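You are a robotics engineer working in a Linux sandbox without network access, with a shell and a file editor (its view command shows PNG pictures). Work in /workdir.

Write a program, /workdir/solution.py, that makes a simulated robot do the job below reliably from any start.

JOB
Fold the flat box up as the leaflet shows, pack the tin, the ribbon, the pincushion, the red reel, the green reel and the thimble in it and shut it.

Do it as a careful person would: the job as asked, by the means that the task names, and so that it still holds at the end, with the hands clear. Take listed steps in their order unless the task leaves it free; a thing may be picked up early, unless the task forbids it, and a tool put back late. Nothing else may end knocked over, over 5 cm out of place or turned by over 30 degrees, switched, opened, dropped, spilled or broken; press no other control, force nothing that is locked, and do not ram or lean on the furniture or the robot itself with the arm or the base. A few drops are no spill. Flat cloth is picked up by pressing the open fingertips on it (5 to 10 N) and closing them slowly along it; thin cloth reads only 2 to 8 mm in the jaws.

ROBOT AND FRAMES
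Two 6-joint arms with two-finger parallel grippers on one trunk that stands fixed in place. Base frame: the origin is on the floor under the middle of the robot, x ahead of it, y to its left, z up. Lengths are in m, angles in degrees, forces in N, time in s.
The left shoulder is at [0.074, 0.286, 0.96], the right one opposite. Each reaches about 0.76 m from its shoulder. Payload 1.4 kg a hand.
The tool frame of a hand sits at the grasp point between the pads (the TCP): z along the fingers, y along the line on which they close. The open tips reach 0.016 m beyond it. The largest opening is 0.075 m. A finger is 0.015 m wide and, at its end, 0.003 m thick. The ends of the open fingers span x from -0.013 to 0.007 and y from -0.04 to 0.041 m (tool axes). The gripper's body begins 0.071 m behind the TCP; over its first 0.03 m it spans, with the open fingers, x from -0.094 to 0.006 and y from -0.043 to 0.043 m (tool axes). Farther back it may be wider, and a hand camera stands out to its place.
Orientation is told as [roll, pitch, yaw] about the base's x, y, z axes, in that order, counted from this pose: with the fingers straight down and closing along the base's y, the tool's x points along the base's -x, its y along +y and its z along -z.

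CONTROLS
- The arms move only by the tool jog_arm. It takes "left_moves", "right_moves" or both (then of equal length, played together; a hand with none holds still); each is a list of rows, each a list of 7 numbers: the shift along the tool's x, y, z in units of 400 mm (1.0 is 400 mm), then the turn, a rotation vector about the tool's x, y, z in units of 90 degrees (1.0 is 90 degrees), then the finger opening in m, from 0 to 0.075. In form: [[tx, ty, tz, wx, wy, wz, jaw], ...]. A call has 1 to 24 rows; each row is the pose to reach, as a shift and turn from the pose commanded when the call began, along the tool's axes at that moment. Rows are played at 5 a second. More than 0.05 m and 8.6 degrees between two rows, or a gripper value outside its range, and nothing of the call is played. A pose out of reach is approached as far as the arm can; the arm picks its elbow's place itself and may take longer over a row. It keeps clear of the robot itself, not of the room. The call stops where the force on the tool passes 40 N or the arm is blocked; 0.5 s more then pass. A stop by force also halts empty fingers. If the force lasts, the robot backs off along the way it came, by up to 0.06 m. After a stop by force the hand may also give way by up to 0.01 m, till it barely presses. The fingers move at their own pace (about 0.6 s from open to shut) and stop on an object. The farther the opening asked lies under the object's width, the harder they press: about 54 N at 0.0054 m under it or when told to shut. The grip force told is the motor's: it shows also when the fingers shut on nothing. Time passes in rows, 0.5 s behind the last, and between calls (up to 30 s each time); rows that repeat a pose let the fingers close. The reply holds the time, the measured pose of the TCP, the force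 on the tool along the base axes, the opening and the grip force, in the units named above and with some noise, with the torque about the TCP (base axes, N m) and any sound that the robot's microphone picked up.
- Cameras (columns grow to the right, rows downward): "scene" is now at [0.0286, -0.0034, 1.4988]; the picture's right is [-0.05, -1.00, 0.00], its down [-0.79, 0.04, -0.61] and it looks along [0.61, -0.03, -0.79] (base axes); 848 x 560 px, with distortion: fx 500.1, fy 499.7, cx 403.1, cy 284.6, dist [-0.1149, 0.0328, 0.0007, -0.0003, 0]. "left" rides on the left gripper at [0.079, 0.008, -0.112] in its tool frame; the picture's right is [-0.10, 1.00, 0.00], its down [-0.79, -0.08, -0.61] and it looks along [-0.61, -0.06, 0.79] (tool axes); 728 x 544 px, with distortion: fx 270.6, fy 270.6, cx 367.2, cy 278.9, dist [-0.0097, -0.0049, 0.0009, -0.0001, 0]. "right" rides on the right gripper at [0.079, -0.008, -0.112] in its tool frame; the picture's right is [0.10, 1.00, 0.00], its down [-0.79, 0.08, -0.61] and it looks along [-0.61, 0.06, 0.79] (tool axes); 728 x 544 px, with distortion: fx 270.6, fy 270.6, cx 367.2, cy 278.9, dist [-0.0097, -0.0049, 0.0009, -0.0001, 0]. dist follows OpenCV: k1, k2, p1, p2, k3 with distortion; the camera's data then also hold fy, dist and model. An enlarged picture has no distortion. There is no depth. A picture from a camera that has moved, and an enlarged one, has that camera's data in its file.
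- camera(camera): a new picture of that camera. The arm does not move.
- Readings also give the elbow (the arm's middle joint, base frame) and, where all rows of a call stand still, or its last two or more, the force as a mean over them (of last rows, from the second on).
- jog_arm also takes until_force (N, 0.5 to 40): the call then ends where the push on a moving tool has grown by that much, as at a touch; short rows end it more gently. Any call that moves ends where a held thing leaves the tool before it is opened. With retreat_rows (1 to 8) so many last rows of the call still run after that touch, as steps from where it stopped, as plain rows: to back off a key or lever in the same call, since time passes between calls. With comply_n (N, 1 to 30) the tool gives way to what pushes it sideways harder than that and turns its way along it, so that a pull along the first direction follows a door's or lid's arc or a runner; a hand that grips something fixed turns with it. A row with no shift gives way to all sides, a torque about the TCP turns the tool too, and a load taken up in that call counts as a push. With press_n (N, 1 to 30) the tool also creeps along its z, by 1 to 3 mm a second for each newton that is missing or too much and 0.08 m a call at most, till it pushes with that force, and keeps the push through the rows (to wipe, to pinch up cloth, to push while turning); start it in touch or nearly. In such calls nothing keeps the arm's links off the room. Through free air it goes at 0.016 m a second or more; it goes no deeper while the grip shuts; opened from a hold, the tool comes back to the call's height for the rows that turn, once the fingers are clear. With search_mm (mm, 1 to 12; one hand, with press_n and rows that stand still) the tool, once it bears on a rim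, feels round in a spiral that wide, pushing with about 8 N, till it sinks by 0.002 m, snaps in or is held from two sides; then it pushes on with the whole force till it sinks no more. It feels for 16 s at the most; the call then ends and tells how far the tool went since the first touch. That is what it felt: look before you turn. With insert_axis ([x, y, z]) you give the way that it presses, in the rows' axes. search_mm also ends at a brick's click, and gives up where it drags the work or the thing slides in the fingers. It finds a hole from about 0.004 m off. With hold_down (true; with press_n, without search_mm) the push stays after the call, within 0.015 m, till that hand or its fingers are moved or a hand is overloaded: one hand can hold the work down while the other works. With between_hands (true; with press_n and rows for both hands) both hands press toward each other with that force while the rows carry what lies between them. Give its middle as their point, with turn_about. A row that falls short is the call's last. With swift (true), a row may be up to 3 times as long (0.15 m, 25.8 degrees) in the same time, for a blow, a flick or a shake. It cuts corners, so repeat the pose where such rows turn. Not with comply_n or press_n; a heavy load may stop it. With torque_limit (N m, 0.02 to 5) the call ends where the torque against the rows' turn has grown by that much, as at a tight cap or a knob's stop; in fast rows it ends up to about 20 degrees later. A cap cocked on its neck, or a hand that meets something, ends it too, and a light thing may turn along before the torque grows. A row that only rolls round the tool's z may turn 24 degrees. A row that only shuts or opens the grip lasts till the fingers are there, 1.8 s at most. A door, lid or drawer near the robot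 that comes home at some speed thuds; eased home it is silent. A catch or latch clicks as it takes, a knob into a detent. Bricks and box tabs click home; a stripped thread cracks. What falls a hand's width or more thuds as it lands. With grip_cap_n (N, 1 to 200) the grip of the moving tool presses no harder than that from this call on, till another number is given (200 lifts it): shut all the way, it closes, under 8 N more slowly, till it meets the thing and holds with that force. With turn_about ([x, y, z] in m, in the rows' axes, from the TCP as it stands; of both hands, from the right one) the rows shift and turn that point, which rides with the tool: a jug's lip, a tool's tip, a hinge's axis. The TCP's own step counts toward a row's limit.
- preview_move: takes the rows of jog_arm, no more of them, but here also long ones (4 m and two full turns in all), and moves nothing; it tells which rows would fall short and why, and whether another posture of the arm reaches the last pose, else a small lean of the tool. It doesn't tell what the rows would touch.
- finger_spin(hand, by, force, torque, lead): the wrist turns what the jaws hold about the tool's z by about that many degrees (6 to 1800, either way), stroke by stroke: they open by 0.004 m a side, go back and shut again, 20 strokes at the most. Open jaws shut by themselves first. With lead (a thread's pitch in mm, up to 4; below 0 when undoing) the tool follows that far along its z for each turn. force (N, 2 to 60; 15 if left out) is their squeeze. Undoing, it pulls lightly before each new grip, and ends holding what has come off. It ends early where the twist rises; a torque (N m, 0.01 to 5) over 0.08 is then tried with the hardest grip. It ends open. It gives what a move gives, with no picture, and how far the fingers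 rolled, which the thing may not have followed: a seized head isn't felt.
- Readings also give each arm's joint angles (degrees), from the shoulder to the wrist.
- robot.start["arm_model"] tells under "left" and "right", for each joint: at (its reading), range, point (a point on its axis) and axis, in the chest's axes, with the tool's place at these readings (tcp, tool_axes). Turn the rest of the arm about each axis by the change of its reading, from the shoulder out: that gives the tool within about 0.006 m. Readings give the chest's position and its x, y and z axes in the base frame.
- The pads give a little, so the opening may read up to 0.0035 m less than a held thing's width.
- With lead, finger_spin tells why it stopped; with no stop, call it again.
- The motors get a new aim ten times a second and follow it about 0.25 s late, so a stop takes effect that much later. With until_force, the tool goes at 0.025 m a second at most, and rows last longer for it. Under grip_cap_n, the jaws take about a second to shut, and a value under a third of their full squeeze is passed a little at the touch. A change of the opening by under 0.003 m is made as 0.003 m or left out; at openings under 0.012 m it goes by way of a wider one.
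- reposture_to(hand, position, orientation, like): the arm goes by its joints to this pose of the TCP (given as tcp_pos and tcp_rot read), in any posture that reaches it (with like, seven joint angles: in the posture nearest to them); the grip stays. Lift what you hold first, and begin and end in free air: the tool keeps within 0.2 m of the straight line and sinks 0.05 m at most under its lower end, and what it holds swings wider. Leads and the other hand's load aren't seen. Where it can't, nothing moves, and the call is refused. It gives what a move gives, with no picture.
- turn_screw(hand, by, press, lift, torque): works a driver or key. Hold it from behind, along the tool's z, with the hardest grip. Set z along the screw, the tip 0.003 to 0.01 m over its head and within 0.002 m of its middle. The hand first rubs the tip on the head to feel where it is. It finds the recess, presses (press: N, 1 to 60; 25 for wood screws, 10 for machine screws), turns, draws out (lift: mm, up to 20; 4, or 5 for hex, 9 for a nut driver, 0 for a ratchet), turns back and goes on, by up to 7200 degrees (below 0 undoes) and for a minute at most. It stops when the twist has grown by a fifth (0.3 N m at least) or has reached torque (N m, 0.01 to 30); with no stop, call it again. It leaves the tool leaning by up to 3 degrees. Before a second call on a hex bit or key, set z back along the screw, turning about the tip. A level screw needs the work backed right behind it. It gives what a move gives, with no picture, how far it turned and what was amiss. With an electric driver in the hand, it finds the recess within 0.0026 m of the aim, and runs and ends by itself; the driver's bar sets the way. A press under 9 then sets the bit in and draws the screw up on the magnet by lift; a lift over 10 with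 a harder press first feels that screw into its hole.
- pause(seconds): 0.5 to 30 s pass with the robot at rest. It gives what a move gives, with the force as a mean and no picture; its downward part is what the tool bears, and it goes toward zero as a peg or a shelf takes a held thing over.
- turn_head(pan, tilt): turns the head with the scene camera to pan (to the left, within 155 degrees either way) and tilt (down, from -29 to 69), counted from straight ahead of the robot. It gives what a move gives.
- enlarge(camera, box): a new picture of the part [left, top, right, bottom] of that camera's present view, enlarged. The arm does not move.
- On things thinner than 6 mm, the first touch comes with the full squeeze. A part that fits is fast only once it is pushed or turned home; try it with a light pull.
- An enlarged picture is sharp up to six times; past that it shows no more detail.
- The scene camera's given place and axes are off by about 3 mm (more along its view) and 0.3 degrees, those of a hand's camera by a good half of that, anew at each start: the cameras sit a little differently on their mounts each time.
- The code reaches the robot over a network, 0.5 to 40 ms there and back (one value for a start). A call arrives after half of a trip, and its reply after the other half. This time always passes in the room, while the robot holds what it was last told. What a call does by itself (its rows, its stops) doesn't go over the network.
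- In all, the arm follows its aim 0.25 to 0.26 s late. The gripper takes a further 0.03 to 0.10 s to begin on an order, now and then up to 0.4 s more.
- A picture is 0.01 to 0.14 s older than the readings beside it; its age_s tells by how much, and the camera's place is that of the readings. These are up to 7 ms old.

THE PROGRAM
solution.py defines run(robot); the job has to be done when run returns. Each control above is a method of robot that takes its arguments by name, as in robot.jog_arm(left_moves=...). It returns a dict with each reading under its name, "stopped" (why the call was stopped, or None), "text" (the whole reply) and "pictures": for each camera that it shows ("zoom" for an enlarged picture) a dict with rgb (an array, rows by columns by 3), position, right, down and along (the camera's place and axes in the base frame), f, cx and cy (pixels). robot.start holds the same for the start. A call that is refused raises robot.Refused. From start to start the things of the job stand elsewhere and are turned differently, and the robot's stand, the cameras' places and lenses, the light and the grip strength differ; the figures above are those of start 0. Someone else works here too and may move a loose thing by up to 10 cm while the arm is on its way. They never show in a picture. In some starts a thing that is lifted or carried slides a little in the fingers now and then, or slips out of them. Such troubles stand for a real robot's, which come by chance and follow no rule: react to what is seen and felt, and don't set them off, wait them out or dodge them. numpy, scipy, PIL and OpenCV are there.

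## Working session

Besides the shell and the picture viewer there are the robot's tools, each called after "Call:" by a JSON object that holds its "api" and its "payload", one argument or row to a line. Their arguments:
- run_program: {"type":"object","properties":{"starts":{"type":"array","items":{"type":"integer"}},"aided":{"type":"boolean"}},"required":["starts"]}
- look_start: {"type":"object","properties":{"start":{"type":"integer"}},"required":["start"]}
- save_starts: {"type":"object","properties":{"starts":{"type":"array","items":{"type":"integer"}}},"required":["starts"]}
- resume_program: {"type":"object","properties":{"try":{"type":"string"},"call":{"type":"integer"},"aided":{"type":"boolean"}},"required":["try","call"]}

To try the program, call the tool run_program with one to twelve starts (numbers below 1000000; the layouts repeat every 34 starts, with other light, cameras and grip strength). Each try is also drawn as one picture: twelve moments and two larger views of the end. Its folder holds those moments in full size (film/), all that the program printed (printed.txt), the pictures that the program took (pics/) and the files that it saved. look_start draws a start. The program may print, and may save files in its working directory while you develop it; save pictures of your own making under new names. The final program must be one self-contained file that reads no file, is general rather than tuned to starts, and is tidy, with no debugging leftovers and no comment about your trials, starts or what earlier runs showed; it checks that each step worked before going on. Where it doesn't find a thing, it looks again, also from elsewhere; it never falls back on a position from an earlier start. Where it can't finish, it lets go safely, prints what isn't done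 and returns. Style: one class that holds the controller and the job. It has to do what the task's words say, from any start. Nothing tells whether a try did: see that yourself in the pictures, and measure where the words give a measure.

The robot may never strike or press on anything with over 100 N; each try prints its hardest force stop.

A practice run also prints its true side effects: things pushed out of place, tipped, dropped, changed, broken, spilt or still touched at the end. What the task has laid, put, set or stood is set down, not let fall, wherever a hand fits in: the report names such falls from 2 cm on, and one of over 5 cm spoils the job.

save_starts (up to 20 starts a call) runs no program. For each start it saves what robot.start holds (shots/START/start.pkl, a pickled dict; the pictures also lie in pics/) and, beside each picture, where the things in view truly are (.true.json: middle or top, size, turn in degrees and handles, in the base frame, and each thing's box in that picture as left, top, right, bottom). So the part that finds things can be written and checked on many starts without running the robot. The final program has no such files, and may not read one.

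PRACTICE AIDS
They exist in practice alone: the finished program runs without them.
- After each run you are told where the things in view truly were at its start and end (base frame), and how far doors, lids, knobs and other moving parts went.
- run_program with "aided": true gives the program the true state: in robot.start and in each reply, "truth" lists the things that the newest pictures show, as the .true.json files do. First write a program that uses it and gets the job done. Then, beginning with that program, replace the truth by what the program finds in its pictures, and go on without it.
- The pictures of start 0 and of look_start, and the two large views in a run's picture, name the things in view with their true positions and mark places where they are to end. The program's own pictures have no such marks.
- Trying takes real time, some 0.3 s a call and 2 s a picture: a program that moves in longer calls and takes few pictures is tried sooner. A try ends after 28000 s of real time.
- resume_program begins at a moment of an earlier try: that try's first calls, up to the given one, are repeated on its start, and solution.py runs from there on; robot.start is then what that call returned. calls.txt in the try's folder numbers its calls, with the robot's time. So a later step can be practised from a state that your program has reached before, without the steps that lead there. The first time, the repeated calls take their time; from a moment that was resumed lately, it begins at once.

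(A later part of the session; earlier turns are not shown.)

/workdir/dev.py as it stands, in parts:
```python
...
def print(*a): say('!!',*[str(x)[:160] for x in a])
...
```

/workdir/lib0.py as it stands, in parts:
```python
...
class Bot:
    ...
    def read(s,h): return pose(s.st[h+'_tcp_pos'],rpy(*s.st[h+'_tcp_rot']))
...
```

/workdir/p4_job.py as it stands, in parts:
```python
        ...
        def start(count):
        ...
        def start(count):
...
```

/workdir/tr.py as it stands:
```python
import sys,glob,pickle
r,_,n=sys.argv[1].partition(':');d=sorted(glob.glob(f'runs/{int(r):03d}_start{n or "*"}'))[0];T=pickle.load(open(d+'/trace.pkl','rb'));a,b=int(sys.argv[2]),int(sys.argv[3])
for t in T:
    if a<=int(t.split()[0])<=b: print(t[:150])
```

```bash
cd /workdir && cat p1b_pic.py p3_see.py
```

```text
def slab(outline):
    """Points along a panel's edges, the edges' directions, and the planes that bound the panel."""
    corners = np.c_[outline, np.zeros(len(outline))]
    points, directions = [], []
    for a, b in zip(corners, np.roll(corners, 1, 0)):
        count = int(np.linalg.norm(b - a) / 5)
        points += [a + (b - a) * (k + 0.5) / count + Z * z for k in range(count) for z in (0, CARD)]
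        directions += [unit(b - a)] * 2 * count
    planes = ConvexHull(np.vstack([corners, corners + Z * CARD])).equations
    return np.array(points), np.array(directions), np.unique(planes.round(5), axis=0)


def carried(name):
    """The panel and all that hang on it."""
    return [name] + [other for child, panel in PANELS.items() if panel[0] == name for other in carried(child)]


SLABS = {name: slab(panel[3]) for name, panel in PANELS.items()}
CREASES = list(PANELS)[1:]
OWNERS = np.concatenate([[name] * len(SLABS[name][0]) for name in PANELS])


def interior(name, margin=9):
    """Points all over a panel that keep a margin from its edges."""
    points = grid(np.array([0, 50, CARD / 2]), 250, 10).reshape(-1, 3)
    upright = SLABS[name][2][SLABS[name][2][:, 2] == 0]
    return points[(points @ upright[:, :3].T + upright[:, 3]).max(1) < -margin]


def covered(frames, eye, rays):
    """Which of the rays from the eye meet one of these panels."""
    result = np.zeros(len(rays), bool)
    for name, frame in frames.items():
        planes = SLABS[name][2] @ inverse(frame)
        slopes = planes[:, :3] @ rays.T + 1e-12
        lengths = -(planes @ np.r_[eye, 1])[:, None] / slopes
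        result |= np.where(slopes < 0, lengths, 0).max(0) < np.where(slopes > 0, lengths, np.inf).min(0)
    return result


# What is estimated from pictures, in mm and degrees: the errors of the cameras' mounts, the joints' offsets,
# the errors of the arms' stands, the box's place and turn, and the creases' angles.
MOUNTS = {LEFT: slice(0, 6), RIGHT: slice(6, 12), SCENE: slice(12, 18)}
OFFSETS = {LEFT: slice(18, 24), RIGHT: slice(24, 30)}
STANDS = {LEFT: slice(30, 36), RIGHT: slice(36, 42)}
PLACE, ANGLES = slice(42, 46), slice(46, 46 + len(CREASES))
TABLE = 740
GUESS = np.r_[[0] * 18, [0, 0.7, 0.7, 0, 0, 0] * 2, [0, 0, 0, 0, -0.9, 0] * 2, 420, 160, TABLE, 0, [0] * len(CREASES)]
DOUBT = np.r_[[0.9, 0.9, 2.5, 0.15, 0.15, 0.15] * 2, 3, 3, 6, 0.3, 0.3, 0.3, [0.5, 0.5, 0.7, 3, 2, 3] * 2,
              [99, 99, 99, 0.25, 0.4, 0.1] * 2, 50, 50, 0.7, 10, [0.3] * len(CREASES)]
WOBBLE = np.array([1.2, 1.2, 1.2, 0.25, 0.25, 0.25])        # what is off anew in each picture


def small(motion):
    return pose(motion[:3], rotation(np.radians(motion[3:])))


def pixels(view, points):
    """Where points of the camera's frame lie in the picture."""
    depth = np.maximum(points[..., 2], 1)
    x, y = points[..., 0] / depth, points[..., 1] / depth
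    k1, k2, p1, p2, k3 = view.lens
    r = np.minimum(x * x + y * y, 3)
    scale = 1 + r * (k1 + r * (k2 + r * k3)) + 2 * (p1 * y + p2 * x)
    return np.stack([x * scale + p2 * r, y * scale + p1 * r], -1) * view.focal + view.centre


def sample(image, at):
    return cv2.remap(image, np.clip(at, -9, 9999).astype(np.float32), None, cv2.INTER_LINEAR)


def tints(rgb):
    """The smoothed picture, and each pixel's warmth and greenness."""
    smooth = cv2.GaussianBlur(rgb.astype(np.float32), (0, 0), 1) + 2
    red, green, blue = np.log(smooth).transpose(2, 0, 1)
    return smooth, np.dstack([red - blue, green - (red + blue) / 2])


def table_tint(rgb):
    """The tint of the bluest large area."""
    smooth, tint = tints(rgb)
    tint = tint[smooth.max(2) > 45]
    warmth = np.percentile(tint[:, 0], 5)
    for _ in range(3):
        warmth, greenness = np.median(tint[np.abs(tint[:, 0] - warmth) < 0.12], axis=0)
    return np.array([warmth, greenness])


def colours(rgb, table):
    """Each pixel's tint relative to the table, what speaks for card (1) or table (-1), and a contrast
    that steps up from table to card."""
    smooth, tint = tints(rgb)
    tint -= table
    plain = (np.abs(tint[..., 1]) < 0.22) & (smooth.max(2) > 22)
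    evidence = plain * (1.0 * (np.abs(tint[..., 0] - 0.95) < 0.33) - (np.abs(tint[..., 0]) < 0.2))
    contrast = smooth[..., 0] - np.exp(table[0] + 0.42) * smooth[..., 2]
    return tint, evidence.astype(np.float32), contrast.astype(np.float32)


def grid(centre, reach, step):
    """Points of a level square; x grows with the column and y with the row."""
    x, y = np.meshgrid(*[np.arange(-(reach // step), reach // step + 1) * step] * 2)
    return centre + np.dstack([x, y, 0 * x])


def thing(radius, height, shown, middle, warmth, greenness, grasp, slot, heading=90):
    """A round thing. The part of it whose tint lies in these ranges has the radius shown and its middle that high.
    The fingertips take it at the height grasp, and they set it down at its slot in the box with that heading."""
    return SimpleNamespace(radius=radius, height=height, shown=shown, middle=middle, grasp=grasp,
                           tints=np.transpose([warmth, greenness]), slot=np.r_[slot, 0], heading=heading)


THINGS = {'tin': thing(24, 20, 24, 10, (-3, -0.3), (-0.5, 0.1), 13, (-42, 28)),
          'ribbon': thing(23, 20, 23, 11, (1.2, 4), (0.22, 2), 13, (0, -18)),
          'pincushion': thing(23, 28, 21, 14, (0.4, 1.15), (-0.8, -0.24), 12, (42, 28)),
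          'red reel': thing(16, 30, 16, 16, (1.12, 4), (-2, -0.38), 17, (-50, -22)),
          'green reel': thing(16, 30, 16, 16, (-1, 0.65), (0.33, 2), 17, (50, -22)),
          'thimble': thing(9, 23, 7, 16, (0.22, 0.6), (-0.12, 0.12), 13, (0, 30), 0)}


def hand_balls(jaw):
    """Balls (x, y, z, radius) that cover fingers, gripper and camera, in the fingertips' frame."""
    finger = [(0, 2, -4, 6), (-5, 4, -20, 10), (-5, 7, -42, 13), (-29, 7, -44, 13)]
    finger += [(x, 12, -70, 14) for x in (-5, -27, -49, -71)]
    balls = [(x, side * (jaw / 2 + y), z, radius) for x, y, z, radius in finger for side in (1, -1)]
    balls += [(x, y, -96, 16) for x in (-7, -41, -75) for y in (-29, 0, 29)] + [(-41, 0, z, 31) for z in (-117, -142, -167)]
    return np.array(balls + [(93, 0, -134, 18), (58, 0, -139, 8), (23, 0, -139, 8)])


def hand_hulls(jaw):
    """The corners of each finger and of the gripper's body, in the fingertips' frame."""
    finger = [(x, y, 4) for x in (-9, 9) for y in (-1, 4)] + [(x, y, -74) for x in (-86, 11) for y in (-1, 28)]
    body = [(x, y, z) for x in (-94, 11) for y in (-50, 50) for z in (-74, -110)]
    return [(finger + jaw / 2 * Y) * (1, side, 1) for side in (1, -1)] + [np.array(body)]


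def off_trunk(frame, gap=12):
    """The fingertip pose (base frame), moved forward as far as the hand needs to pass the robot's trunk."""
    balls = hand_balls(OPEN)
    x, _, z = apply(frame, balls[:, :3]).T
    room = (balls[:, 3] + 22 * (balls[:, 0] <= 0) + gap) ** 2 - np.maximum(z - TRUNK[1], 0) ** 2
    return shift(x=max(0, np.where(room > 0, TRUNK[0] + np.sqrt(np.abs(room)) - x, 0).max())) @ frame


    # ---------------------------------------------------------------- seeing the box

    def adopt(self, belief):
        self.belief = belief
        self.offset = {hand: np.radians(belief[OFFSETS[hand]]) for hand in HANDS}
        self.stand = {hand: small(belief[STANDS[hand]]) for hand in HANDS}
        self.box = shift(*belief[PLACE][:3]) @ turn(Z, belief[PLACE][3])
        self.angles = dict(zip(CREASES, belief[ANGLES]))

    def trust(self, hand):
        """Takes into account that an arm's errors leave its fingertips within some millimetres of their reading
        when they point straight down ahead of the shoulder."""
        frame, jacobian = self.forward(hand, np.radians([0, 35, 85, 50, 90, 0]))
        rows = np.zeros((3, len(self.belief)))
        rows[:, OFFSETS[hand]] = np.radians(jacobian[:3])
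        rows[:, STANDS[hand]] = np.c_[np.eye(3), np.radians(np.cross(frame[:3, 3], np.eye(3)))]
        gain = self.spread @ rows.T @ np.linalg.inv(rows @ self.spread @ rows.T + 2.2 ** 2 * np.eye(3))
        self.spread -= gain @ rows @ self.spread
        self.adopt(self.belief - gain @ rows @ self.belief)

    def expect(self, angles, doubt):
        """Puts new guesses in the place of these creases' estimates."""
        for name, angle in angles.items():
            index = ANGLES.start + CREASES.index(name)
            self.belief[index] = angle
            self.spread[index] = self.spread[:, index] = 0
            self.spread[index, index] = doubt ** 2
        self.adopt(self.belief)

    def view(self, camera, picture):
        read = pose(np.multiply(picture['position'], 1000),
                    Rotation.from_matrix(np.c_[picture['right'], picture['down'], picture['along']]).as_matrix())
        view = SimpleNamespace(camera=camera, wobble=np.zeros(6), rgb=picture['rgb'],
                               lens=np.array(picture.get('dist', np.zeros(5))),
                               focal=np.array([picture['f'], picture.get('fy', picture['f'])]),
                               centre=np.array([picture['cx'], picture['cy']]))
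        view.joints = self.joints(camera) if camera in HANDS else None
        view.carrier = self.forward(camera, view.joints)[0] if camera in HANDS else pose(read[:3, 3])
        view.mount = inverse(view.carrier) @ read
        if camera not in self.tints:
            self.tints[camera] = table_tint(view.rgb)
        view.tint, view.evidence, view.contrast = colours(view.rgb, self.tints[camera])
        if camera in HANDS:
            for corners in hand_hulls(self.width(camera)):
                outline = cv2.convexHull(pixels(view, apply(inverse(view.mount), corners)).astype(np.int32))
                cv2.fillConvexPoly(view.evidence, outline, 0)
        return view

    def look(self, camera):
        return self.view(camera, self.call('camera', camera=camera)['pictures'][camera])

    def close_up(self, corner, opposite):
        """An enlarged picture of the space between two points of the base frame."""
        points = np.array(np.meshgrid(*zip(corner, opposite))).reshape(3, -1).T
        at = self.seen_at(self.overview, points)
        box = np.clip([at.min(0), at.max(0)], 0, self.overview.rgb.shape[1::-1]).ravel()
        return self.view(SCENE, self.call('enlarge', camera=SCENE, box=box.tolist())['pictures']['zoom'])

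    def eye(self, view):
        """The camera's true pose in the base frame, the pose of what carries it, and that one's Jacobian."""
        carrier, jacobian = view.carrier, None
        if view.camera in HANDS:
            carrier, jacobian = self.actual(view.camera, view.joints)
        return carrier @ small(view.wobble) @ view.mount @ small(self.belief[MOUNTS[view.camera]]), carrier, jacobian

    def panels(self, **angles):
        return {name: self.box @ frame for name, frame in folded({**self.angles, **angles}).items()}

    def seen_at(self, view, points):
        """Where points of the base frame lie in the picture."""
        return pixels(view, apply(inverse(self.eye(view)[0]), points))

    def search(self, view, reach, turns):
        """Finds the box within reach and these turns of where it was, by its shape as seen on the table."""
        eye, step, half = self.eye(view)[0][:3, 3], 3, 110
        seen = sample(view.evidence, self.seen_at(view, apply(self.box, grid(ZERO, half * step + reach, step))))
        shape = covered(self.panels(), eye, apply(self.box, grid(ZERO, half * step, step)).reshape(-1, 3) - eye)
        shape = shape.reshape(2 * half + 1, -1).astype(np.float32)
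        found = []
        for angle in turns:
            turned = cv2.warpAffine(shape, cv2.getRotationMatrix2D((half, half), -float(angle), 1), shape.shape)
            _, score, _, corner = cv2.minMaxLoc(cv2.matchTemplate(seen, turned, cv2.TM_CCORR))
            found.append((score / shape.sum(), angle, np.subtract(corner, reach // step) * step))
        score, angle, offset = max(found, key=lambda entry: entry[0])
        if score < 0.2:
            raise Failed('the box is not in the picture')
        yaw = (self.belief[PLACE][3] + angle + 180) % 360 - 180
        self.belief[PLACE] = *apply(self.box, np.r_[offset, 0]), yaw
        self.adopt(self.belief)

    def scan(self, views, name, angles):
        """Tries a crease at these angles and takes the one that explains the pictures best."""
        scores, moving = np.zeros(len(angles)), carried(name)
        trials = [self.panels(**{name: angle}) for angle in angles]
        for view in views:
            eye = self.eye(view)[0]
            rows, columns = 3 * np.array(np.nonzero(view.evidence[::3, ::3]))
            flat = cv2.undistortPoints(((np.c_[columns, rows] - view.centre) / view.focal)[:, None], np.eye(3), view.lens)
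            rays = np.c_[flat[:, 0], np.ones(len(rows))] @ eye[:3, :3].T
            swept = pixels(view, np.vstack([apply(inverse(eye) @ frames[other], SLABS[other][0])
                                            for frames in trials for other in moving]))
            near = np.all((np.c_[columns, rows] > swept.min(0)) & (np.c_[columns, rows] < swept.max(0)), axis=1)
            near[near] = ~covered({other: frame for other, frame in trials[0].items() if other not in moving},
                                  eye[:3, 3], rays[near])
            rays, evidence = rays[near], view.evidence[rows[near], columns[near]]
            scores += [evidence[covered({other: frames[other] for other in moving}, eye[:3, 3], rays)].sum()
                       for frames in trials]
        best = angles[np.argmax(scores - 0.15 * np.abs(angles - self.angles[name]))]
        self.expect({name: best}, 10)

    def edges(self, view, span):
        """How far the box's outline against the table lies from where it is expected, at many points, and
        how that changes with the estimates and with the picture's wobble."""
        eye, carrier, jacobian = self.eye(view)
        frames, origin = self.panels(), eye[:3, 3]
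        points = np.vstack([apply(frames[name], SLABS[name][0]) for name in PANELS])
        normals = np.cross(np.vstack([SLABS[name][1] @ frames[name][:3, :3].T for name in PANELS]), points - origin)
        normals /= np.linalg.norm(normals, axis=1)[:, None]
        ahead, behind = [covered(frames, origin, points + side * normals - origin) for side in (0.3, -0.3)]
        normals[ahead] *= -1
        keep = (ahead != behind) & ~covered(frames, origin, points + 5 * normals - origin)
        points, normals, owners = points[keep], normals[keep], OWNERS[keep]
        steps = np.arange(-span - 3, span + 3.1, 0.5)
        size = np.linalg.norm(points - origin, axis=1) / view.focal[0]
        at = pixels(view, apply(inverse(eye), points[:, None] + (size[:, None] * steps)[..., None] * normals[:, None]))
        contrast, evidence = sample(view.contrast, at), sample(view.evidence, at)
        strength = (contrast[:, 4:-8] - contrast[:, 8:-4]) * np.exp(-0.5 * (steps[6:-6] / span) ** 2 * (span > 5))
        strength *= (np.maximum(evidence[:, :-12], evidence[:, 3:-9]) > 0.5) & (evidence[:, 12:] < -0.5)
        keep = strength.max(1) > 0
        misses = (steps[6:-6][strength.argmax(1)] * size)[keep]
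        points, normals, owners = points[keep], normals[keep], owners[keep]

        def levers(frame):
            return np.c_[normals @ frame[:3, :3], np.radians(np.cross(points - frame[:3, 3], normals) @ frame[:3, :3])]
        rows = np.zeros((len(points), len(self.belief)))
        rows[:, MOUNTS[view.camera]] = -levers(eye)
        if view.camera in HANDS:
            rows[:, OFFSETS[view.camera]] = -levers(pose(carrier[:3, 3])) @ np.vstack([np.radians(jacobian[:3]), jacobian[3:]])
            rows[:, STANDS[view.camera]] = -levers(pose())
        rows[:, PLACE] = levers(pose(self.box[:3, 3]))[:, [0, 1, 2, 5]]
        for index, name in enumerate(CREASES, ANGLES.start):
            _, point, out, _ = PANELS[name]
            lever = levers(frames[name] @ shift(*point + Z * CARD / 2))[:, 3:] @ np.cross(out, Z)
            rows[:, index] = lever * np.isin(owners, carried(name))
        view.debug = at[:, len(steps) // 2], keep, misses  # DEV
        return misses, rows, -levers(carrier)

    def fit(self, views, spans=(24, 14, 8, 4, 4)):
        """Updates all estimates from the pictures. Tells how many points of the outline agree with each."""
        count = len(self.belief)
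        known = block_diag(np.linalg.inv(self.spread), np.diag(np.tile(WOBBLE, len(views)) ** -2))
        first, moved = self.belief.copy(), np.zeros(len(known))
        for view in views:
            view.wobble = np.zeros(6)
        for span in spans:
            misses, rows, wobbles = zip(*[self.edges(view, span) for view in views])
            rows, all_misses = np.c_[np.vstack(rows), block_diag(*wobbles)], np.concatenate(misses)
            step = np.zeros(len(known))
            for width in np.geomspace(span, span / 5, 8):
                weighted = rows.T * (0.7 / (1 + ((all_misses - rows @ step) / width) ** 2) ** 2 * (4 / span) ** 2)
                information = known + weighted @ rows
                step = np.linalg.solve(information, weighted @ all_misses - known @ moved)
            moved += step
            self.adopt(first + moved[:count])
            for view, wobble in zip(views, moved[count:].reshape(-1, 6)):
                view.wobble = wobble
        self.spread = np.linalg.inv(information)[:count, :count]
        return [int((np.abs(miss) < 1.5).sum()) for miss in misses]

    def conflicts(self, view):
        """At how many points the picture shows the table where card should be."""
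        eye, points = self.eye(view)[0][:3, 3], []
        for name, frame in self.panels().items():
            inner = apply(frame, interior(name))
            points.append(inner[np.abs((inner - eye) @ frame[:3, 2]) > 0.4 * np.linalg.norm(inner - eye, axis=1)])
        table = cv2.erode((view.evidence < -0.8).astype(np.uint8), np.ones((5, 5)))
        return int(sample(table, self.seen_at(view, np.vstack(points))[None]).sum())

    def loosen(self, length, degrees):
        """Allows for the box having shifted and its creases having moved."""
        self.spread[PLACE, PLACE] += np.diag([length, length, 0, length / 3]) ** 2
        self.spread[ANGLES, ANGLES] += np.diag([degrees if angle > 5 else degrees / 4 for angle in self.angles.values()]) ** 2

    def survey(self, hands, ranges):
        """Measures where the box is and how its creases stand, from the head and these hands; the named
        creases may lie anywhere in their ranges."""
        middle = apply(self.box, (0, 50, 0))
        views = [self.close_up(middle - (250, 330, 0), middle + (250, 330, 60))] + [self.look(hand) for hand in hands]
        self.search(views[0], 120, np.arange(-33, 34, 3))
        self.loosen(10, 4)
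        spread = self.spread.copy()
        for _ in range(2 if ranges else 1):
            self.spread = spread.copy()
            for name, (low, high) in ranges.items():
                self.scan(views, name, np.arange(low, high, 3))
            agreeing = sum(self.fit(views))
        if agreeing < 60:
            raise Failed('the box does not look as it should')
        return views

    def glance(self, hand):
        """Checks and refines the box's place from a hand that is about to touch it."""
        view = self.look(hand)
        if self.conflicts(view) > 20:
            raise Failed('the box is not where it was')
        self.loosen(2, 1)
        self.fit([view], (8, 4, 4))

    # ---------------------------------------------------------------- seeing the table and the things

    def measure_table(self):
        """Finds the table's free top, its near edge and the foot of the leaflet's stand."""
        self.cells = grid(np.array([500, 100, TABLE]), 450, 5)
        eye = self.eye(self.overview)[0][:3, 3]
        top = sample(self.overview.evidence, self.seen_at(self.overview, self.cells)) < -0.5
        top |= covered(self.panels(), eye, self.cells.reshape(-1, 3) - eye).reshape(top.shape)
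        top = cv2.morphologyEx(np.pad(top, 12).astype(np.uint8), cv2.MORPH_CLOSE, np.ones((17, 17)))[12:-12, 12:-12]
        x, y = self.cells[0, :, 0], self.cells[:, 0, 1]
        self.edge = np.percentile(x[top[(y > -80) & (y < 400)].argmax(1)], 80) + 8
        beyond = (top[(y > 60) & (y < 480)] == 0) & (x > self.edge + 200) | (x == x[-1])
        self.leaflet = np.percentile(x[beyond.argmax(1)], 3)
        self.room = cv2.distanceTransform(top * (x > self.edge).astype(np.uint8), cv2.DIST_L2, 5) * 5
        self.easel = self.cells[(self.room == 0) & (np.abs(x - self.leaflet - 75) < 80) & (y[:, None] > -20)][::3]

    def space(self, points):
        """How far points of the base frame are from the rim of the table's free top."""
        column, row = np.clip(np.rint((points - self.cells[0, 0])[..., :2] / 5), 0, len(self.room) - 1).astype(int).T
        return self.room[row, column]

    def spot(self, view, name, centre, reach):
        """Where the thing stands within reach of centre, or None."""
        item, step = THINGS[name], 1.5
        points = grid(np.r_[centre[:2], self.box[2, 3] + item.middle], reach + 50, step)
        at = self.seen_at(view, points)
        tint, light = sample(view.tint, at), sample(view.rgb, at).max(2)
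        ground = sample(view.evidence, at) < -0.5
        own = np.all((tint > item.tints[0]) & (tint < item.tints[1]), axis=2) & (light > 20)
        if name == 'thimble':
            own &= light > 0.45 * np.median(light[ground] if ground.any() else light)
        own = cv2.morphologyEx(own.astype(np.uint8), cv2.MORPH_OPEN, np.ones((3, 3)))
        _, labels, stats, _ = cv2.connectedComponentsWithStats(cv2.morphologyEx(own, cv2.MORPH_CLOSE, np.ones((3, 3))))
        found = []
        for label in np.flatnonzero(stats[1:, cv2.CC_STAT_AREA] * step ** 2 > item.shown ** 2) + 1:
            hull = cv2.convexHull(cv2.findNonZero((labels == label).astype(np.uint8)))
            moments = cv2.moments(hull)
            place = points[0, 0] + np.array([moments['m10'], moments['m01'], 0]) * step / moments['m00']
            slant = unit(place - self.eye(view)[0][:3, 3])
            expected = item.shown * (np.pi * item.shown - 4 * (item.height - item.middle) * np.hypot(*slant[:2]) / slant[2])
            filled = cv2.fillConvexPoly(np.zeros_like(own), hull, 1)
            around = cv2.dilate(filled, np.ones((15, 15))) > cv2.dilate(filled, np.ones((7, 7)))
            size = filled.sum() * step ** 2 / expected
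            score = min(size, 1 / size) * min(1, 1.3 * own[filled > 0].mean())
            if name == 'thimble':
                score *= ground[around].mean() * min(1, 0.5 * filled.sum() / cv2.minEnclosingCircle(hull)[1] ** 2)
            if score > 0.25 and np.abs(place - centre)[:2].max() < reach and self.space(place) > 0:
                found.append((score, place - Z * item.middle))
        return max(found, key=lambda entry: entry[0])[1] if found else None
```

```bash
cd /workdir && cat tmp/over.py; python3 tmp/over.py 66 69 | cut -c1-220 | head -70; cat tmp/ed.py
```

```text
import sys,glob,pickle,re
for r in sys.argv[1:]:
  for d in sorted(glob.glob(f'runs/{int(r):03d}_start*')):
    T={int(t.split()[0]):t for t in pickle.load(open(d+'/trace.pkl','rb'))};L=open(d+'/dev.txt').read().split('\n');step=''
    for i,l in enumerate(L):
        if l.startswith('#'): step=l.split()[1]
        m=re.match(r'\s+(\d+) over l.*?\) (\w+=.*?)?box',l)
        if m:
            c=int(m[1]);E=[re.search(r'e\((.*?),.*?,(.*?)\)',T[k]) for k in range(c-19,c) if k in T and ' j l' in T[k]]
            nxt=next((x for x in L[i:] if ' S (' in x),'');print(d[5:].replace('_start',':'),step,' '.join(f'{e[1]}/{e[2]}' for e in E[-8:]),m[2] or '','->',' '.join(re.findall(r'\b(?:fs|ns|fw|nw|fla)=\S+',nxt)))
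066:14 far -2/-1 -1/1 4/1 -1/0 -1/2 -3/0 -3/0 -2/1 fs=144 fbe=-21  -> fs=86/nan
066:14 near 7/1 -34/-3 25/4 17/5 13/7 14/5 14/4 14/4 nfe=-66 ns=157 nbe=-66  -> ns=94/nan
066:14 fw 1/-0 14/4 3/2 -4/-1 -3/-2 -2/-4 -2/-4 -2/-4 fw=169  -> fw=101/nan
066:14 nw -19/-2 -26/-5 -32/-3 -33/-4 93/15 55/10 55/10 55/10 nw=11  -> nw=12/11
066:14 nw 9/1 -20/0 25/4 35/3 26/2 22/2 22/2 23/2 nw=71  -> nw=55/54
066:14 nw 14/1 4/-1 1/-0 -1/-0 -1/-0 -2/-1 7/-1 8/0 nw=168  -> nw=99/100
066:14 flap -1/-3 -1/-1 -8/-3 -1/-1 6/2 5/0 5/0 5/-0 fla=118  -> fla=68/68
066:3 far -2/-3 3/1 2/1 1/0 2/3 2/4 0/3 -0/3 fbe=-22 fs=144 ffe=-22  -> fs=86/nan
066:3 near -0/-2 -17/-0 15/2 11/4 8/6 9/6 11/2 11/1 nbe=-65 ns=157 nfe=-65  -> ns=93/nan
066:3 fw -5/-1 13/3 6/2 3/1 1/-1 1/-3 1/-3 1/-3 fw=169  -> fw=100/nan
066:3 nw -8/-3 -24/-1 31/6 46/9 33/7 28/6 28/6 28/6 nw=69  -> nw=53/52
066:3 nw -1/-1 3/-0 0/-1 -1/-1 -2/-0 -2/-1 2/-2 7/-1 nw=168  -> nw=99/99
066:3 flap -8/-2 -7/-3 -6/-2 -6/-2 4/5 4/3 4/3 4/3 fla=122  -> fla=71/71
066:34 far -3/-4 2/3 3/2 -4/-1 1/3 1/4 -0/3 -1/2 fbe=-26 fs=146  -> fs=86/nan
066:34 near -1/-1 -14/4 8/3 6/3 3/5 3/5 4/4 4/4 nbe=-37 ns=149 nfe=-37  -> ns=88/nan
066:34 fw 2/1 2/1 5/1 -1/-1 -0/-2 0/-3 0/-3 0/-3 fw=166  -> fw=99/nan
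066:34 nw -0/-2 -0/3 1/1 0/1 1/1 1/-1 1/-1 1/-1 nw=162  -> nw=96/96
066:34 flap 1/-2 -4/-3 -4/-2 1/-0 2/0 3/1 3/0 3/0 fla=120  -> fla=69/69
066:4 far -2/-3 2/1 1/1 1/1 2/3 -1/3 0/2 -1/1 fbe=-28 fs=147  -> fs=87/nan
066:4 near 0/-1 1/1 -0/-0 0/-1 -2/1 -2/2 -1/1 -1/1 nbe=-28 ns=147  -> ns=87/nan
066:4 fw 5/-2 15/6 3/5 -4/1 -2/1 -4/-4 -3/-4 -3/-4 fw=172  -> fw=103/nan
069:69 far -1/-0 15/7 -9/-5 -2/-2 2/2 -0/2 -1/1 -1/1 fs=145 fbe=-25  -> fs=87/nan
069:69 near 1/-0 -2/4 1/2 0/2 -2/3 -2/4 -1/3 -1/2 nbe=-36 ns=149 nfe=-36  -> ns=88/nan
069:69 fw -4/-1 13/3 5/2 -2/-1 -1/-3 -0/-4 -0/-4 0/-4 fw=169  -> fw=101/nan
069:69 nw -3/-2 -21/1 15/4 21/4 18/5 16/5 16/5 16/5 nw=164  -> nw=98/98
069:69 flap -6/-1 -3/-2 3/-1 3/-1 4/1 4/-1 4/-1 4/-1 fla=120  -> fla=70/69
069:72 far -1/-3 1/3 3/3 -2/1 0/4 -1/5 -2/3 -3/3 fbe=-27 fs=146  -> fs=87/nan
069:72 near 1/-2 1/5 5/2 4/1 0/4 1/4 1/3 2/3 nfe=-42 nbe=-42 ns=151  -> ns=89/nan
069:72 fw -2/-1 10/4 5/3 -1/2 -2/-0 -3/-5 -3/-5 -2/-5 fw=172  -> fw=103/nan
069:72 nw 8/1 -12/6 45/13 28/7 24/7 22/7 22/7 22/7 nw=66  -> nw=53/53
069:72 nw 12/2 5/1 1/0 -0/0 -1/1 -1/0 6/-0 10/0 nw=167  -> nw=99/99
069:72 flap -0/-1 -5/-0 -3/-1 -1/-1 6/2 5/0 5/0 5/-0 fla=119  -> fla=69/68
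069:73 far 2/0 3/1 6/1 0/-1 4/2 3/2 1/1 1/1 fbe=-22 fs=144 ffe=-22  -> fs=86/nan
069:73 near 9/0 14/5 23/7 17/8 14/10 14/9 16/5 16/5 nbe=-66 ns=157 nfe=-66  -> ns=93/nan
069:73 fw 3/-1 21/4 0/3 -5/-1 -4/-3 -2/-2 -2/-3 -1/-3 fw=171  -> fw=102/nan
069:73 nw -12/-2 -28/-2 76/19 51/9 44/7 42/7 42/7 42/7 nw=69  -> nw=53/52
069:73 nw -10/-2 29/6 25/5 37/6 36/6 34/5 35/5 35/5 nw=77  -> nw=60/60
069:73 nw -11/-2 25/6 20/4 17/3 16/3 25/4 28/4 28/4 nw=88  -> nw=69/69
069:73 nw -15/-2 72/19 56/12 55/11 53/10 50/9 50/9 50/9 nw=88 nbe=90  -> nw=69/69
069:73 nw -10/-2 73/17 57/8 56/8 53/8 50/6 51/6 51/6 nw=58 nbe=90  -> nw=48/48
069:83 far -3/-1 5/2 9/2 0/-1 4/3 3/3 2/2 1/2 fbe=-25 fs=145 ffe=-25  -> fs=86/nan
069:83 near 9/0 -33/-5 29/6 23/7 19/8 20/4 20/5 20/5 nbe=-71 ns=158 nfe=-71  -> ns=94/nan
def sub(f,a,b):
    s=open(f).read();assert s.count(a)==1,(f,a,s.count(a));open(f,'w').write(s.replace(a,b))
def between(f,a,b,new):
    s=open(f).read();i=s.index(a);j=s.index(b,i);open(f,'w').write(s[:i]+new+s[j:])
```

```bash
cd /workdir && ls runs/069_start72 runs/069_start72/film | head -40; grep -n "nw\|near wing" runs/069_start73/dev.txt | head -30
```

```text
runs/069_start72:
calls.txt
ckpt.pkl
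dev.txt
film
film.png
log.pkl
pics
printed.txt
solution.py
trace.pkl

runs/069_start72/film:
00_0s.png
01_46s.png
02_91s.png
03_156s.png
04_245s.png
05_380s.png
06_525s.png
07_687s.png
08_854s.png
09_1059s.png
10_1313s.png
11_1599s.png
93:# nw 793 t780
94: > folding the near wing 0 793
97:   826 tipped r(-32,-63,94.6) e(4,0,3) w8.4 f(3,3,-1) nw=46 box(-28,2,64 y0 t46)
98:  847 S (381,107,1.3) off(-2,1,2 y-0.3) nw=24/23 c [0, 0, 0]
99: > folding the near wing 1 847
102:   891 over l(4,212,25.3) e(43,9,7) w31.2 f(-3,1,1) nw=69 box(-3,3,2 y-2 t0)
103:  906 S (379,108,-0.6) off(-2,1,2 y-0.4) top=83/88 nw=53/52 c [0, 0, 0]
104: > folding the near wing 2 906
107:   950 over l(-3,207,23.7) e(35,4,5) w28.8 f(-3,0,2) nw=77 box(-1,1,2 y-1 t0)
108:  965 S (379,108,-1.3) off(-1,1,2 y-0.7) top=81/88 nw=60/60 c [0, 0, 0]
109: > folding the near wing 3 965
112:   1009 over l(-10,212,22.0) e(29,9,4) w31.2 f(-3,0,2) nw=88 box(-1,1,2 y-0 t0)
113:  1024 S (378,108,-1.3) off(-1,1,2 y-0.7) top=80/88 nw=69/69 c [0, 0, 0]
114: > folding the near wing 4 1024
117:   1068 over l(14,200,20.8) e(51,-3,9) w30.8 f(-3,-1,1) nw=88 nbe=90 box(-4,1,2 y-6 t0)
118:  1083 S (374,110,-5.7) off(-1,1,2 y-0.3) top=76/88 nw=69/69 c [0, 0, 0]
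119: > folding the near wing 5 1083
125:   1157 over l(15,206,17.4) e(52,3,6) w30.0 f(-4,0,2) nw=58 nbe=90 box(-0,1,2 y-1 t0)
126:  1172 S (389,101,-1.1) off(-2,0,2 y0.1) top=76/87 nw=48/48 c [0, 0, 0]
127: > folding the near wing 6 1172
128:FAILED folding the near wing
```

```bash
cd /workdir && python3 tr.py 69:73 872 895 | cut -c1-150; python3 tr.py 69:73 930 952 | cut -c1-150; cat w.py
```

```text
873 j l(-129,199,10.6) e(-18,-4,-2) w49.6 f(-4,1,7) q[ -17  9 154  21  62 -104]
875 j l(-124,199,11.3) e(-12,-4,-2) w50.4 f(-3,-0,5) q[ -16  9 154  20  62 -103]
877 j l(-87,202,33.1) e(-28,-1,-2) w44.4 f(-14,1,6) q[-13 15 137 35 64 -97]
879 j l(21,217,52.2) e(76,14,19) w34.4 f(-3,1,0) q[-12 17 130 22 64 -97]
881 j l(3,214,39.2) e(51,11,9) w31.2 f(-4,-1,1) q[-12 19 130 25 64 -97]
883 j l(1,213,31.8) e(44,10,7) w31.2 f(-4,0,1) q[-12 21 130 25 64 -97]
885 j l(3,213,25.0) e(42,10,7) w31.2 f(-4,-0,0) q[-11 23 129 24 64 -97]
887 j l(3,212,25.0) e(42,9,7) w31.2 f(-3,-0,1) q[-11 23 129 24 64 -97]
889 j l(4,212,25.1) e(42,9,7) w31.2 f(-4,0,1) q[-11 23 129 24 64 -97]
890 p 
893 j l(-34,208,16.8) e(5,5,-1) w31.2 f(-1,-1,1) q[-12 24 129 32 64 -97]
895 j l(-68,203,32.9) e(2,0,0) w50.4 f(3,-0,-0) q[ -13  12 142  26  62 -100]
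930 j l(-127,199,10.6) e(-15,-4,-2) w50.4 f(-4,3,9) q[ -18  11 152  22  62 -106]
932 j l(-125,199,10.8) e(-13,-4,-2) w50.0 f(-6,0,7) q[ -17  11 152  22  62 -106]
934 j l(-121,200,10.9) e(-10,-3,-2) w50.4 f(-6,-1,7) q[ -17  11 152  21  62 -106]
936 j l(-30,206,40.6) e(29,3,6) w44.4 f(-6,0,1) q[ -13  17 133  29  62 -101]
938 j l(-30,206,38.2) e(25,3,5) w34.8 f(-5,-0,2) q[ -12  19 130  32  63 -100]
940 j l(-12,209,36.7) e(37,6,6) w28.8 f(-4,-0,1) q[ -12  21 128  30  63 -100]
942 j l(-7,208,30.8) e(36,5,6) w28.8 f(-4,-0,2) q[ -12  23 127  29  63 -100]
944 j l(-4,207,23.5) e(34,4,5) w28.8 f(-4,-0,1) q[ -12  24 127  28  63 -100]
946 j l(-4,207,23.6) e(35,4,5) w28.8 f(-4,-1,1) q[ -12  24 127  28  63 -100]
948 j l(-4,207,23.6) e(35,4,5) w28.8 f(-4,-0,1) q[ -12  24 127  28  63 -100]
949 p 
952 j l(-38,202,17.5) e(1,-1,-1) w28.8 f(-0,-0,2) q[ -12  25 128  33  63 -100]
# w.py run[:start] cols width count... [-n no overlay] [-b belief before]: pictures of a try with the model drawn in
exec(open('vt.py').read())
G=Log(sys.argv[1]);O=[]
for a in sys.argv[4:]:
    if a[0]=='-': continue
    c=int(a.split('@')[0]);c=min(k for k in G.L if k>=c);v=G.view(c);last=min([k for k in G.L if k>=c and('survey' in G.L[k] or 'glance' in G.L[k])] or [c])
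    G.before(c) if '-b' in sys.argv or last>c+2 else G.after(last)
    im=draw(G.K,v,f'{c} {v.camera}','-n' not in sys.argv)
    if '@' in a: x,y,r=map(int,a.split('@')[1].split(','));im=im[max(0,y-r*3//4):y+r*3//4,max(0,x-r):x+r]
    h,w=im.shape[:2];k=min(728/w,544/h);im=cv2.resize(im,None,fx=k,fy=k,interpolation=cv2.INTER_AREA if k<1 else cv2.INTER_CUBIC);T=np.zeros((544,728,3),np.uint8);T[:im.shape[0],:im.shape[1]]=im[:544,:728];O.append(T)
montage(O,'tmp/m1.png',int(sys.argv[2]),int(sys.argv[3]))
```

```bash
cd /workdir && python3 tr.py 69:73 858 878 | cut -c1-150; echo; python3 tr.py 69:73 916 936 | cut -c1-150; grep -n "nw" -A12 runs/069_start72/dev.txt | sed -n 1,22p | cut -c1-160
```

```text
858 j r(26,134,13.0) e(0,-3,-8) w0.0 f(3,4,-1) q[54 69 56 14 84 53]
860 j r(26,135,13.5) e(-0,-2,-7) w0.0 f(1,2,-2) q[54 69 55 14 84 53]
862 j r(19,130,-0.2) e(-7,-7,-7) w0.0 f(-2,-4,22) q[54 70 56 14 84 52]
864 j l(-113,204,111.0) e(-2,1,1) w50.0 f(2,3,0) q[ -17 -12 143  50  62 -103]
866 j l(-113,204,85.6) e(-2,1,1) w50.0 f(-0,1,1) q[ -17  -9 147  42  62 -103]
869 j l(-131,199,10.1) e(-19,-4,-3) w49.6 f(-1,1,12) q[ -17  10 154  21  62 -104]
871 j l(-130,199,10.4) e(-19,-4,-2) w49.6 f(-2,-0,8) q[ -17  10 154  21  62 -104]
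873 j l(-129,199,10.6) e(-18,-4,-2) w49.6 f(-4,1,7) q[ -17  9 154  21  62 -104]
875 j l(-124,199,11.3) e(-12,-4,-2) w50.4 f(-3,-0,5) q[ -16  9 154  20  62 -103]
877 j l(-87,202,33.1) e(-28,-1,-2) w44.4 f(-14,1,6) q[-13 15 137 35 64 -97]

917 j r(27,135,17.1) e(1,-2,-4) w0.0 f(3,3,1) q[54 69 55 15 86 54]
919 j r(25,135,15.4) e(-1,-2,-5) w0.0 f(4,4,-0) q[54 69 55 15 85 54]
921 j r(19,131,-0.4) e(-7,-6,-7) w0.0 f(2,2,21) q[54 70 56 14 85 54]
923 j l(-113,204,109.2) e(-1,1,-1) w50.0 f(3,1,-0) q[ -18 -10 141  50  62 -106]
925 j l(-114,204,83.1) e(-3,1,-2) w50.0 f(0,-0,2) q[ -18  -6 145  43  62 -107]
928 j l(-128,200,10.7) e(-17,-3,-2) w50.0 f(-1,1,9) q[ -18  11 153  22  62 -108]
930 j l(-127,199,10.6) e(-15,-4,-2) w50.4 f(-4,3,9) q[ -18  11 152  22  62 -106]
932 j l(-125,199,10.8) e(-13,-4,-2) w50.0 f(-6,0,7) q[ -17  11 152  22  62 -106]
934 j l(-121,200,10.9) e(-10,-3,-2) w50.4 f(-6,-1,7) q[ -17  11 152  21  62 -106]
936 j l(-30,206,40.6) e(29,3,6) w44.4 f(-6,0,1) q[ -13  17 133  29  62 -101]
102:# nw 876 t854
103- > folding the near wing 0 876
104- > placing the box 0 876
105-  881 g r [-0.4 -0.2  0. ] off(-0,0,2 y-0.3)
106-  904 S (388,102,0.0) off(-2,1,2 y-0.0) c [0, 0, 0]
107-  909 g l [ 1.  -1.8 -0. ] off(-1,-0,2 y-0.1)
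108-  918 g r [-0.2  0.2 -0. ] off(-1,-0,2 y-0.3)
109:   931 tipped r(-35,-64,91.3) e(1,-1,-1) w8.6 f(2,3,-1) nw=46 box(-28,-1,64 y-0 t47)
110:  952 S (389,106,0.6) off(-1,1,2 y0.4) nw=24/23 c [0, 0, 0]
111- > folding the near wing 1 952
112-  957 g r [ 0.1 -1.5 -0.1] off(-1,-1,2 y0.3)
113-  972 g l [-0.6  0.8  0.1] off(-0,1,2 y0.6)
114:   996 over l(-16,207,24.8) e(23,4,7) w29.0 f(-2,0,2) nw=66 box(-0,1,2 y1 t0)
115:  1011 S (389,106,0.6) off(-1,1,2 y0.4) top=82/86 nw=53/53 c [0, 0, 0]
116- > folding the near wing 2 1011
117-  1016 g r [-0.3 -1.3 -0.1] off(-1,-1,2 y0.4)
118-  1027 g l [-0.5  0.7  0. ] off(-1,1,2 y0.7)
119:   1051 over l(-28,208,18.7) e(10,5,1) w31.4 f(-4,0,2) nw=167 box(-1,2,2 y-0 t0)
120:  1066 S (389,108,0.3) off(-1,0,2 y-0.3) top=81/86 nw=99/99 c [0, 0, 0]
121-# flap 1066 t1033
122- > folding the flap 0 1066
123-  1071 g r [-2.3  0.5 -0. ] off(-2,1,2 y0.0)
```

```bash
cd /workdir && cat > tmp/ow.py <<'E'
import sys,glob,pickle,re
for r in sys.argv[2:]:
  for d in sorted(glob.glob(f'runs/{int(r):03d}_start*')):
    T={int(t.split()[0]):t for t in pickle.load(open(d+'/trace.pkl','rb'))};L=open(d+'/dev.txt').read().split('\n');step='';n=0
    for i,l in enumerate(L):
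        if l.startswith('#'): step=l.split()[1];n=0
        m=re.match(r'\s+(\d+) over l',l)
        if m and step==sys.argv[1] and n<2:
            n+=1;g=int(next(x for x in L[i::-1] if ' g l' in x).split()[0]);print(d[5:],next(x for x in L[i::-1] if ' S (' in x)[:30])
            for k in range(g-1,int(m[1])-8):
                if k in T: print('  ',T[k])
E
python3 tmp/ow.py nw 66 | cut -c1-120; python3 -c "
import pickle,glob
d=pickle.load(open(glob.glob('shots/*/start.pkl')[0],'rb'));print(d['arm_model']['left']['range'])"
```

```text
066_start14   939 S (379,105,2.1) off(-2,1
   952 j l(-109,203,83.7) e(-3,0,-1) w50.0 f(-0,1,1) q[ -13 -16 152  37  65 -102]
   955 j l(-133,200,10.0) e(-21,-3,-3) w49.7 f(-3,-0,11) q[ -14  4 161  14  65 -103]
   957 j l(-132,200,10.6) e(-20,-3,-2) w49.7 f(-4,1,11) q[ -14  3 161  14  65 -103]
   959 j l(-131,200,10.7) e(-19,-3,-2) w49.7 f(-6,-1,10) q[ -14  3 161  13  65 -103]
   961 j l(-130,200,10.9) e(-19,-3,-2) w49.9 f(-7,0,12) q[ -14  3 161  13  65 -103]
   963 j l(-85,205,30.1) e(-26,2,-5) w44.4 f(-14,1,3) q[-11 10 145 26 67 -97]
   965 j l(-86,205,30.5) e(-32,2,-3) w35.2 f(-16,1,5) q[-10 13 141 30 67 -96]
   967 j l(-82,209,25.9) e(-33,6,-4) w30.6 f(-17,1,6) q[-10 15 140 30 69 -96]
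066_start14   992 S (381,106,-4.9) off(-2,
   1005 j l(-115,204,84.2) e(-3,1,-1) w50.0 f(0,2,2) q[ -17  -7 145  40  65 -114]
   1008 j l(-128,198,10.5) e(-16,-5,-2) w49.9 f(-1,2,7) q[ -17  11 152  19  65 -114]
   1010 j l(-127,198,10.7) e(-15,-5,-2) w50.2 f(-4,2,6) q[ -16  11 152  19  65 -113]
   1012 j l(-103,207,13.5) e(9,4,1) w50.2 f(-4,0,3) q[ -16  11 151  15  65 -113]
   1014 j l(-103,207,13.4) e(9,4,1) w50.2 f(-1,1,1) q[ -16  11 151  15  65 -113]
   1016 j l(-79,206,34.8) e(-20,3,0) w44.2 f(-10,0,4) q[ -11  16 134  33  68 -105]
   1018 j l(-30,210,37.3) e(25,7,4) w34.9 f(-6,-0,2) q[ -10  19 129  28  67 -105]
   1020 j l(-14,213,33.7) e(35,10,3) w28.9 f(-4,1,0) q[ -10  20 128  25  67 -105]
066_start3   927 S (384,109,1.2) off(-2,1
   942 j l(-113,204,86.7) e(-2,1,2) w49.7 f(-1,-0,2) q[ -14  -5 144  43  64 -105]
   945 j l(-129,200,10.1) e(-17,-3,-3) w49.7 f(-1,0,5) q[ -14  12 151  22  64 -105]
   947 j l(-120,202,10.0) e(-9,-1,-3) w50.0 f(-3,-0,3) q[ -14  12 151  20  64 -105]
   949 j l(-120,202,10.0) e(-8,-1,-3) w50.0 f(-4,-1,0) q[ -14  13 151  20  64 -105]
   951 j l(-119,202,10.2) e(-8,-1,-3) w50.0 f(-3,2,-2) q[ -14  13 151  20  64 -105]
   953 j l(-83,205,33.5) e(-24,2,-1) w44.8 f(-12,2,3) q[ -11  18 134  38  66 -100]
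   955 j l(-23,208,39.3) e(31,5,6) w35.0 f(-6,-1,1) q[ -10  20 128  32  65 -100]
   957 j l(-2,211,39.5) e(46,8,9) w31.8 f(-3,-0,2) q[ -10  22 127  29  65 -100]
066_start3   982 S (385,108,-0.5) off(-2,
   995 j l(-112,203,85.6) e(-1,-0,1) w50.0 f(-0,1,1) q[ -14  -3 143  43  64 -107]
   998 j l(-122,200,10.8) e(-10,-3,-2) w50.0 f(-1,0,5) q[ -14  14 149  22  64 -107]
   1000 j l(-116,202,11.0) e(-4,-1,-2) w50.0 f(-1,-1,4) q[ -14  14 149  21  64 -107]
   1002 j l(-113,203,11.4) e(-1,-0,-1) w50.0 f(-3,-2,1) q[ -14  14 149  20  64 -107]
   1004 j l(-56,207,34.2) e(3,4,-0) w43.7 f(-7,0,-1) q[ -11  20 131  34  64 -103]
   1006 j l(-55,207,32.2) e(0,4,-1) w35.0 f(-7,1,1) q[ -11  23 127  38  65 -102]
   1008 j l(-50,207,29.0) e(-1,4,-1) w31.5 f(-8,1,3) q[ -10  24 126  38  65 -102]
066_start34   845 S (451,66,2.0) off(-2,0,
   860 j l(-112,204,85.9) e(-1,1,1) w50.0 f(0,1,2) q[ 0  3 136 34 65 -91]
   863 j l(-121,204,9.8) e(-9,1,-3) w49.7 f(-0,1,2) q[ 0 18 142 15 65 -91]
   865 j l(-112,204,10.6) e(-0,1,-2) w50.0 f(-3,1,1) q[ 0 18 142 13 65 -91]
   867 j l(-112,202,10.5) e(-0,-1,-2) w50.0 f(-1,1,-1) q[ 0 18 142 13 65 -91]
   869 j l(-59,203,37.4) e(-0,-0,3) w44.3 f(-8,-2,3) q[ 0 25 122 32 65 -91]
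   871 j l(-54,203,34.9) e(1,-0,1) w34.3 f(-8,-1,1) q[ -1 27 118 35 64 -91]
   873 j l(-48,203,31.4) e(0,-0,1) w31.6 f(-9,-1,2) q[ -1 29 116 36 65 -91]
[[-148.0, 173.0], [-88.0, 118.0], [0.0, 0.0], [2.0, 175.0], [-88.0, 88.0], [2.0, 178.0], [-118.0, 118.0]]
```

```bash
cd /workdir && grep -h "edge [0-9]* leaflet" runs/0[56]*/dev.txt | cut -c1-45 | sort -u | head -40; for r in runs/066* runs/069*; do echo $r $(grep -A8 -E "^ > folding the (far side|near side|far wing|near wing|flap) 0" $r/dev.txt | grep " S (" | grep -oE " (fs|ns|fw|nw|fla)=[0-9]+/[0-9na]+" | tr -d '\n'); done
```

```text
  edge 183 leaflet 590 far 390 near 390 [-2.2
  edge 198 leaflet 530 far 345 near 390 [-0.3
  edge 198 leaflet 535 far 350 near 390 [ 0.8
  edge 198 leaflet 535 far 350 near 390 [ 0.9
  edge 198 leaflet 602 far 390 near 390 [ 0.2
  edge 198 leaflet 605 far 390 near 390 [-0.4
  edge 198 leaflet 630 far 390 near 390 [-0.5
  edge 198 leaflet 640 far 390 near 390 [-0.1
  edge 203 leaflet 535 far 350 near 390 [-0.8
  edge 238 leaflet 645 far 390 near 390 [ 0.2
  edge 238 leaflet 680 far 390 near 390 [-0.6
  edge 243 leaflet 610 far 390 near 390 [ 1. 
  edge 243 leaflet 610 far 390 near 390 [ 1.2
  edge 243 leaflet 655 far 390 near 390 [-1.7
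  edge 243 leaflet 685 far 390 near 390 [-2.8
  edge 243 leaflet 715 far 390 near 390 [ 2.5
  edge 243 leaflet 715 far 390 near 390 [ 2.9
  edge 243 leaflet 720 far 390 near 390 [ 0.6
  edge 243 leaflet 720 far 390 near 390 [ 0.7
  edge 333 leaflet 777 far 403 near 455 [ 0.7
  edge 338 leaflet 785 far 408 near 460 [ 0. 
  edge 338 leaflet 785 far 433 near 460 [ 0.6
runs/066_start14 fs=6/nan ns=22/nan fw=16/nan nw=24/23 fla=20/21
runs/066_start3 fs=21/nan ns=21/nan fw=17/nan nw=24/23 fla=12/11
runs/066_start34 fs=12/nan ns=11/nan fw=18/nan nw=21/21 fla=27/27
runs/066_start4 fs=19/nan ns=22/nan fw=18/nan
runs/069_start69 fs=10/nan ns=0/nan fw=18/nan nw=24/23 fla=21/22
runs/069_start72 fs=19/nan ns=22/nan fw=18/nan nw=24/23 fla=21/22
runs/069_start73 fs=19/nan ns=23/nan fw=17/nan nw=24/23
runs/069_start83 fs=21/nan ns=12/nan
```

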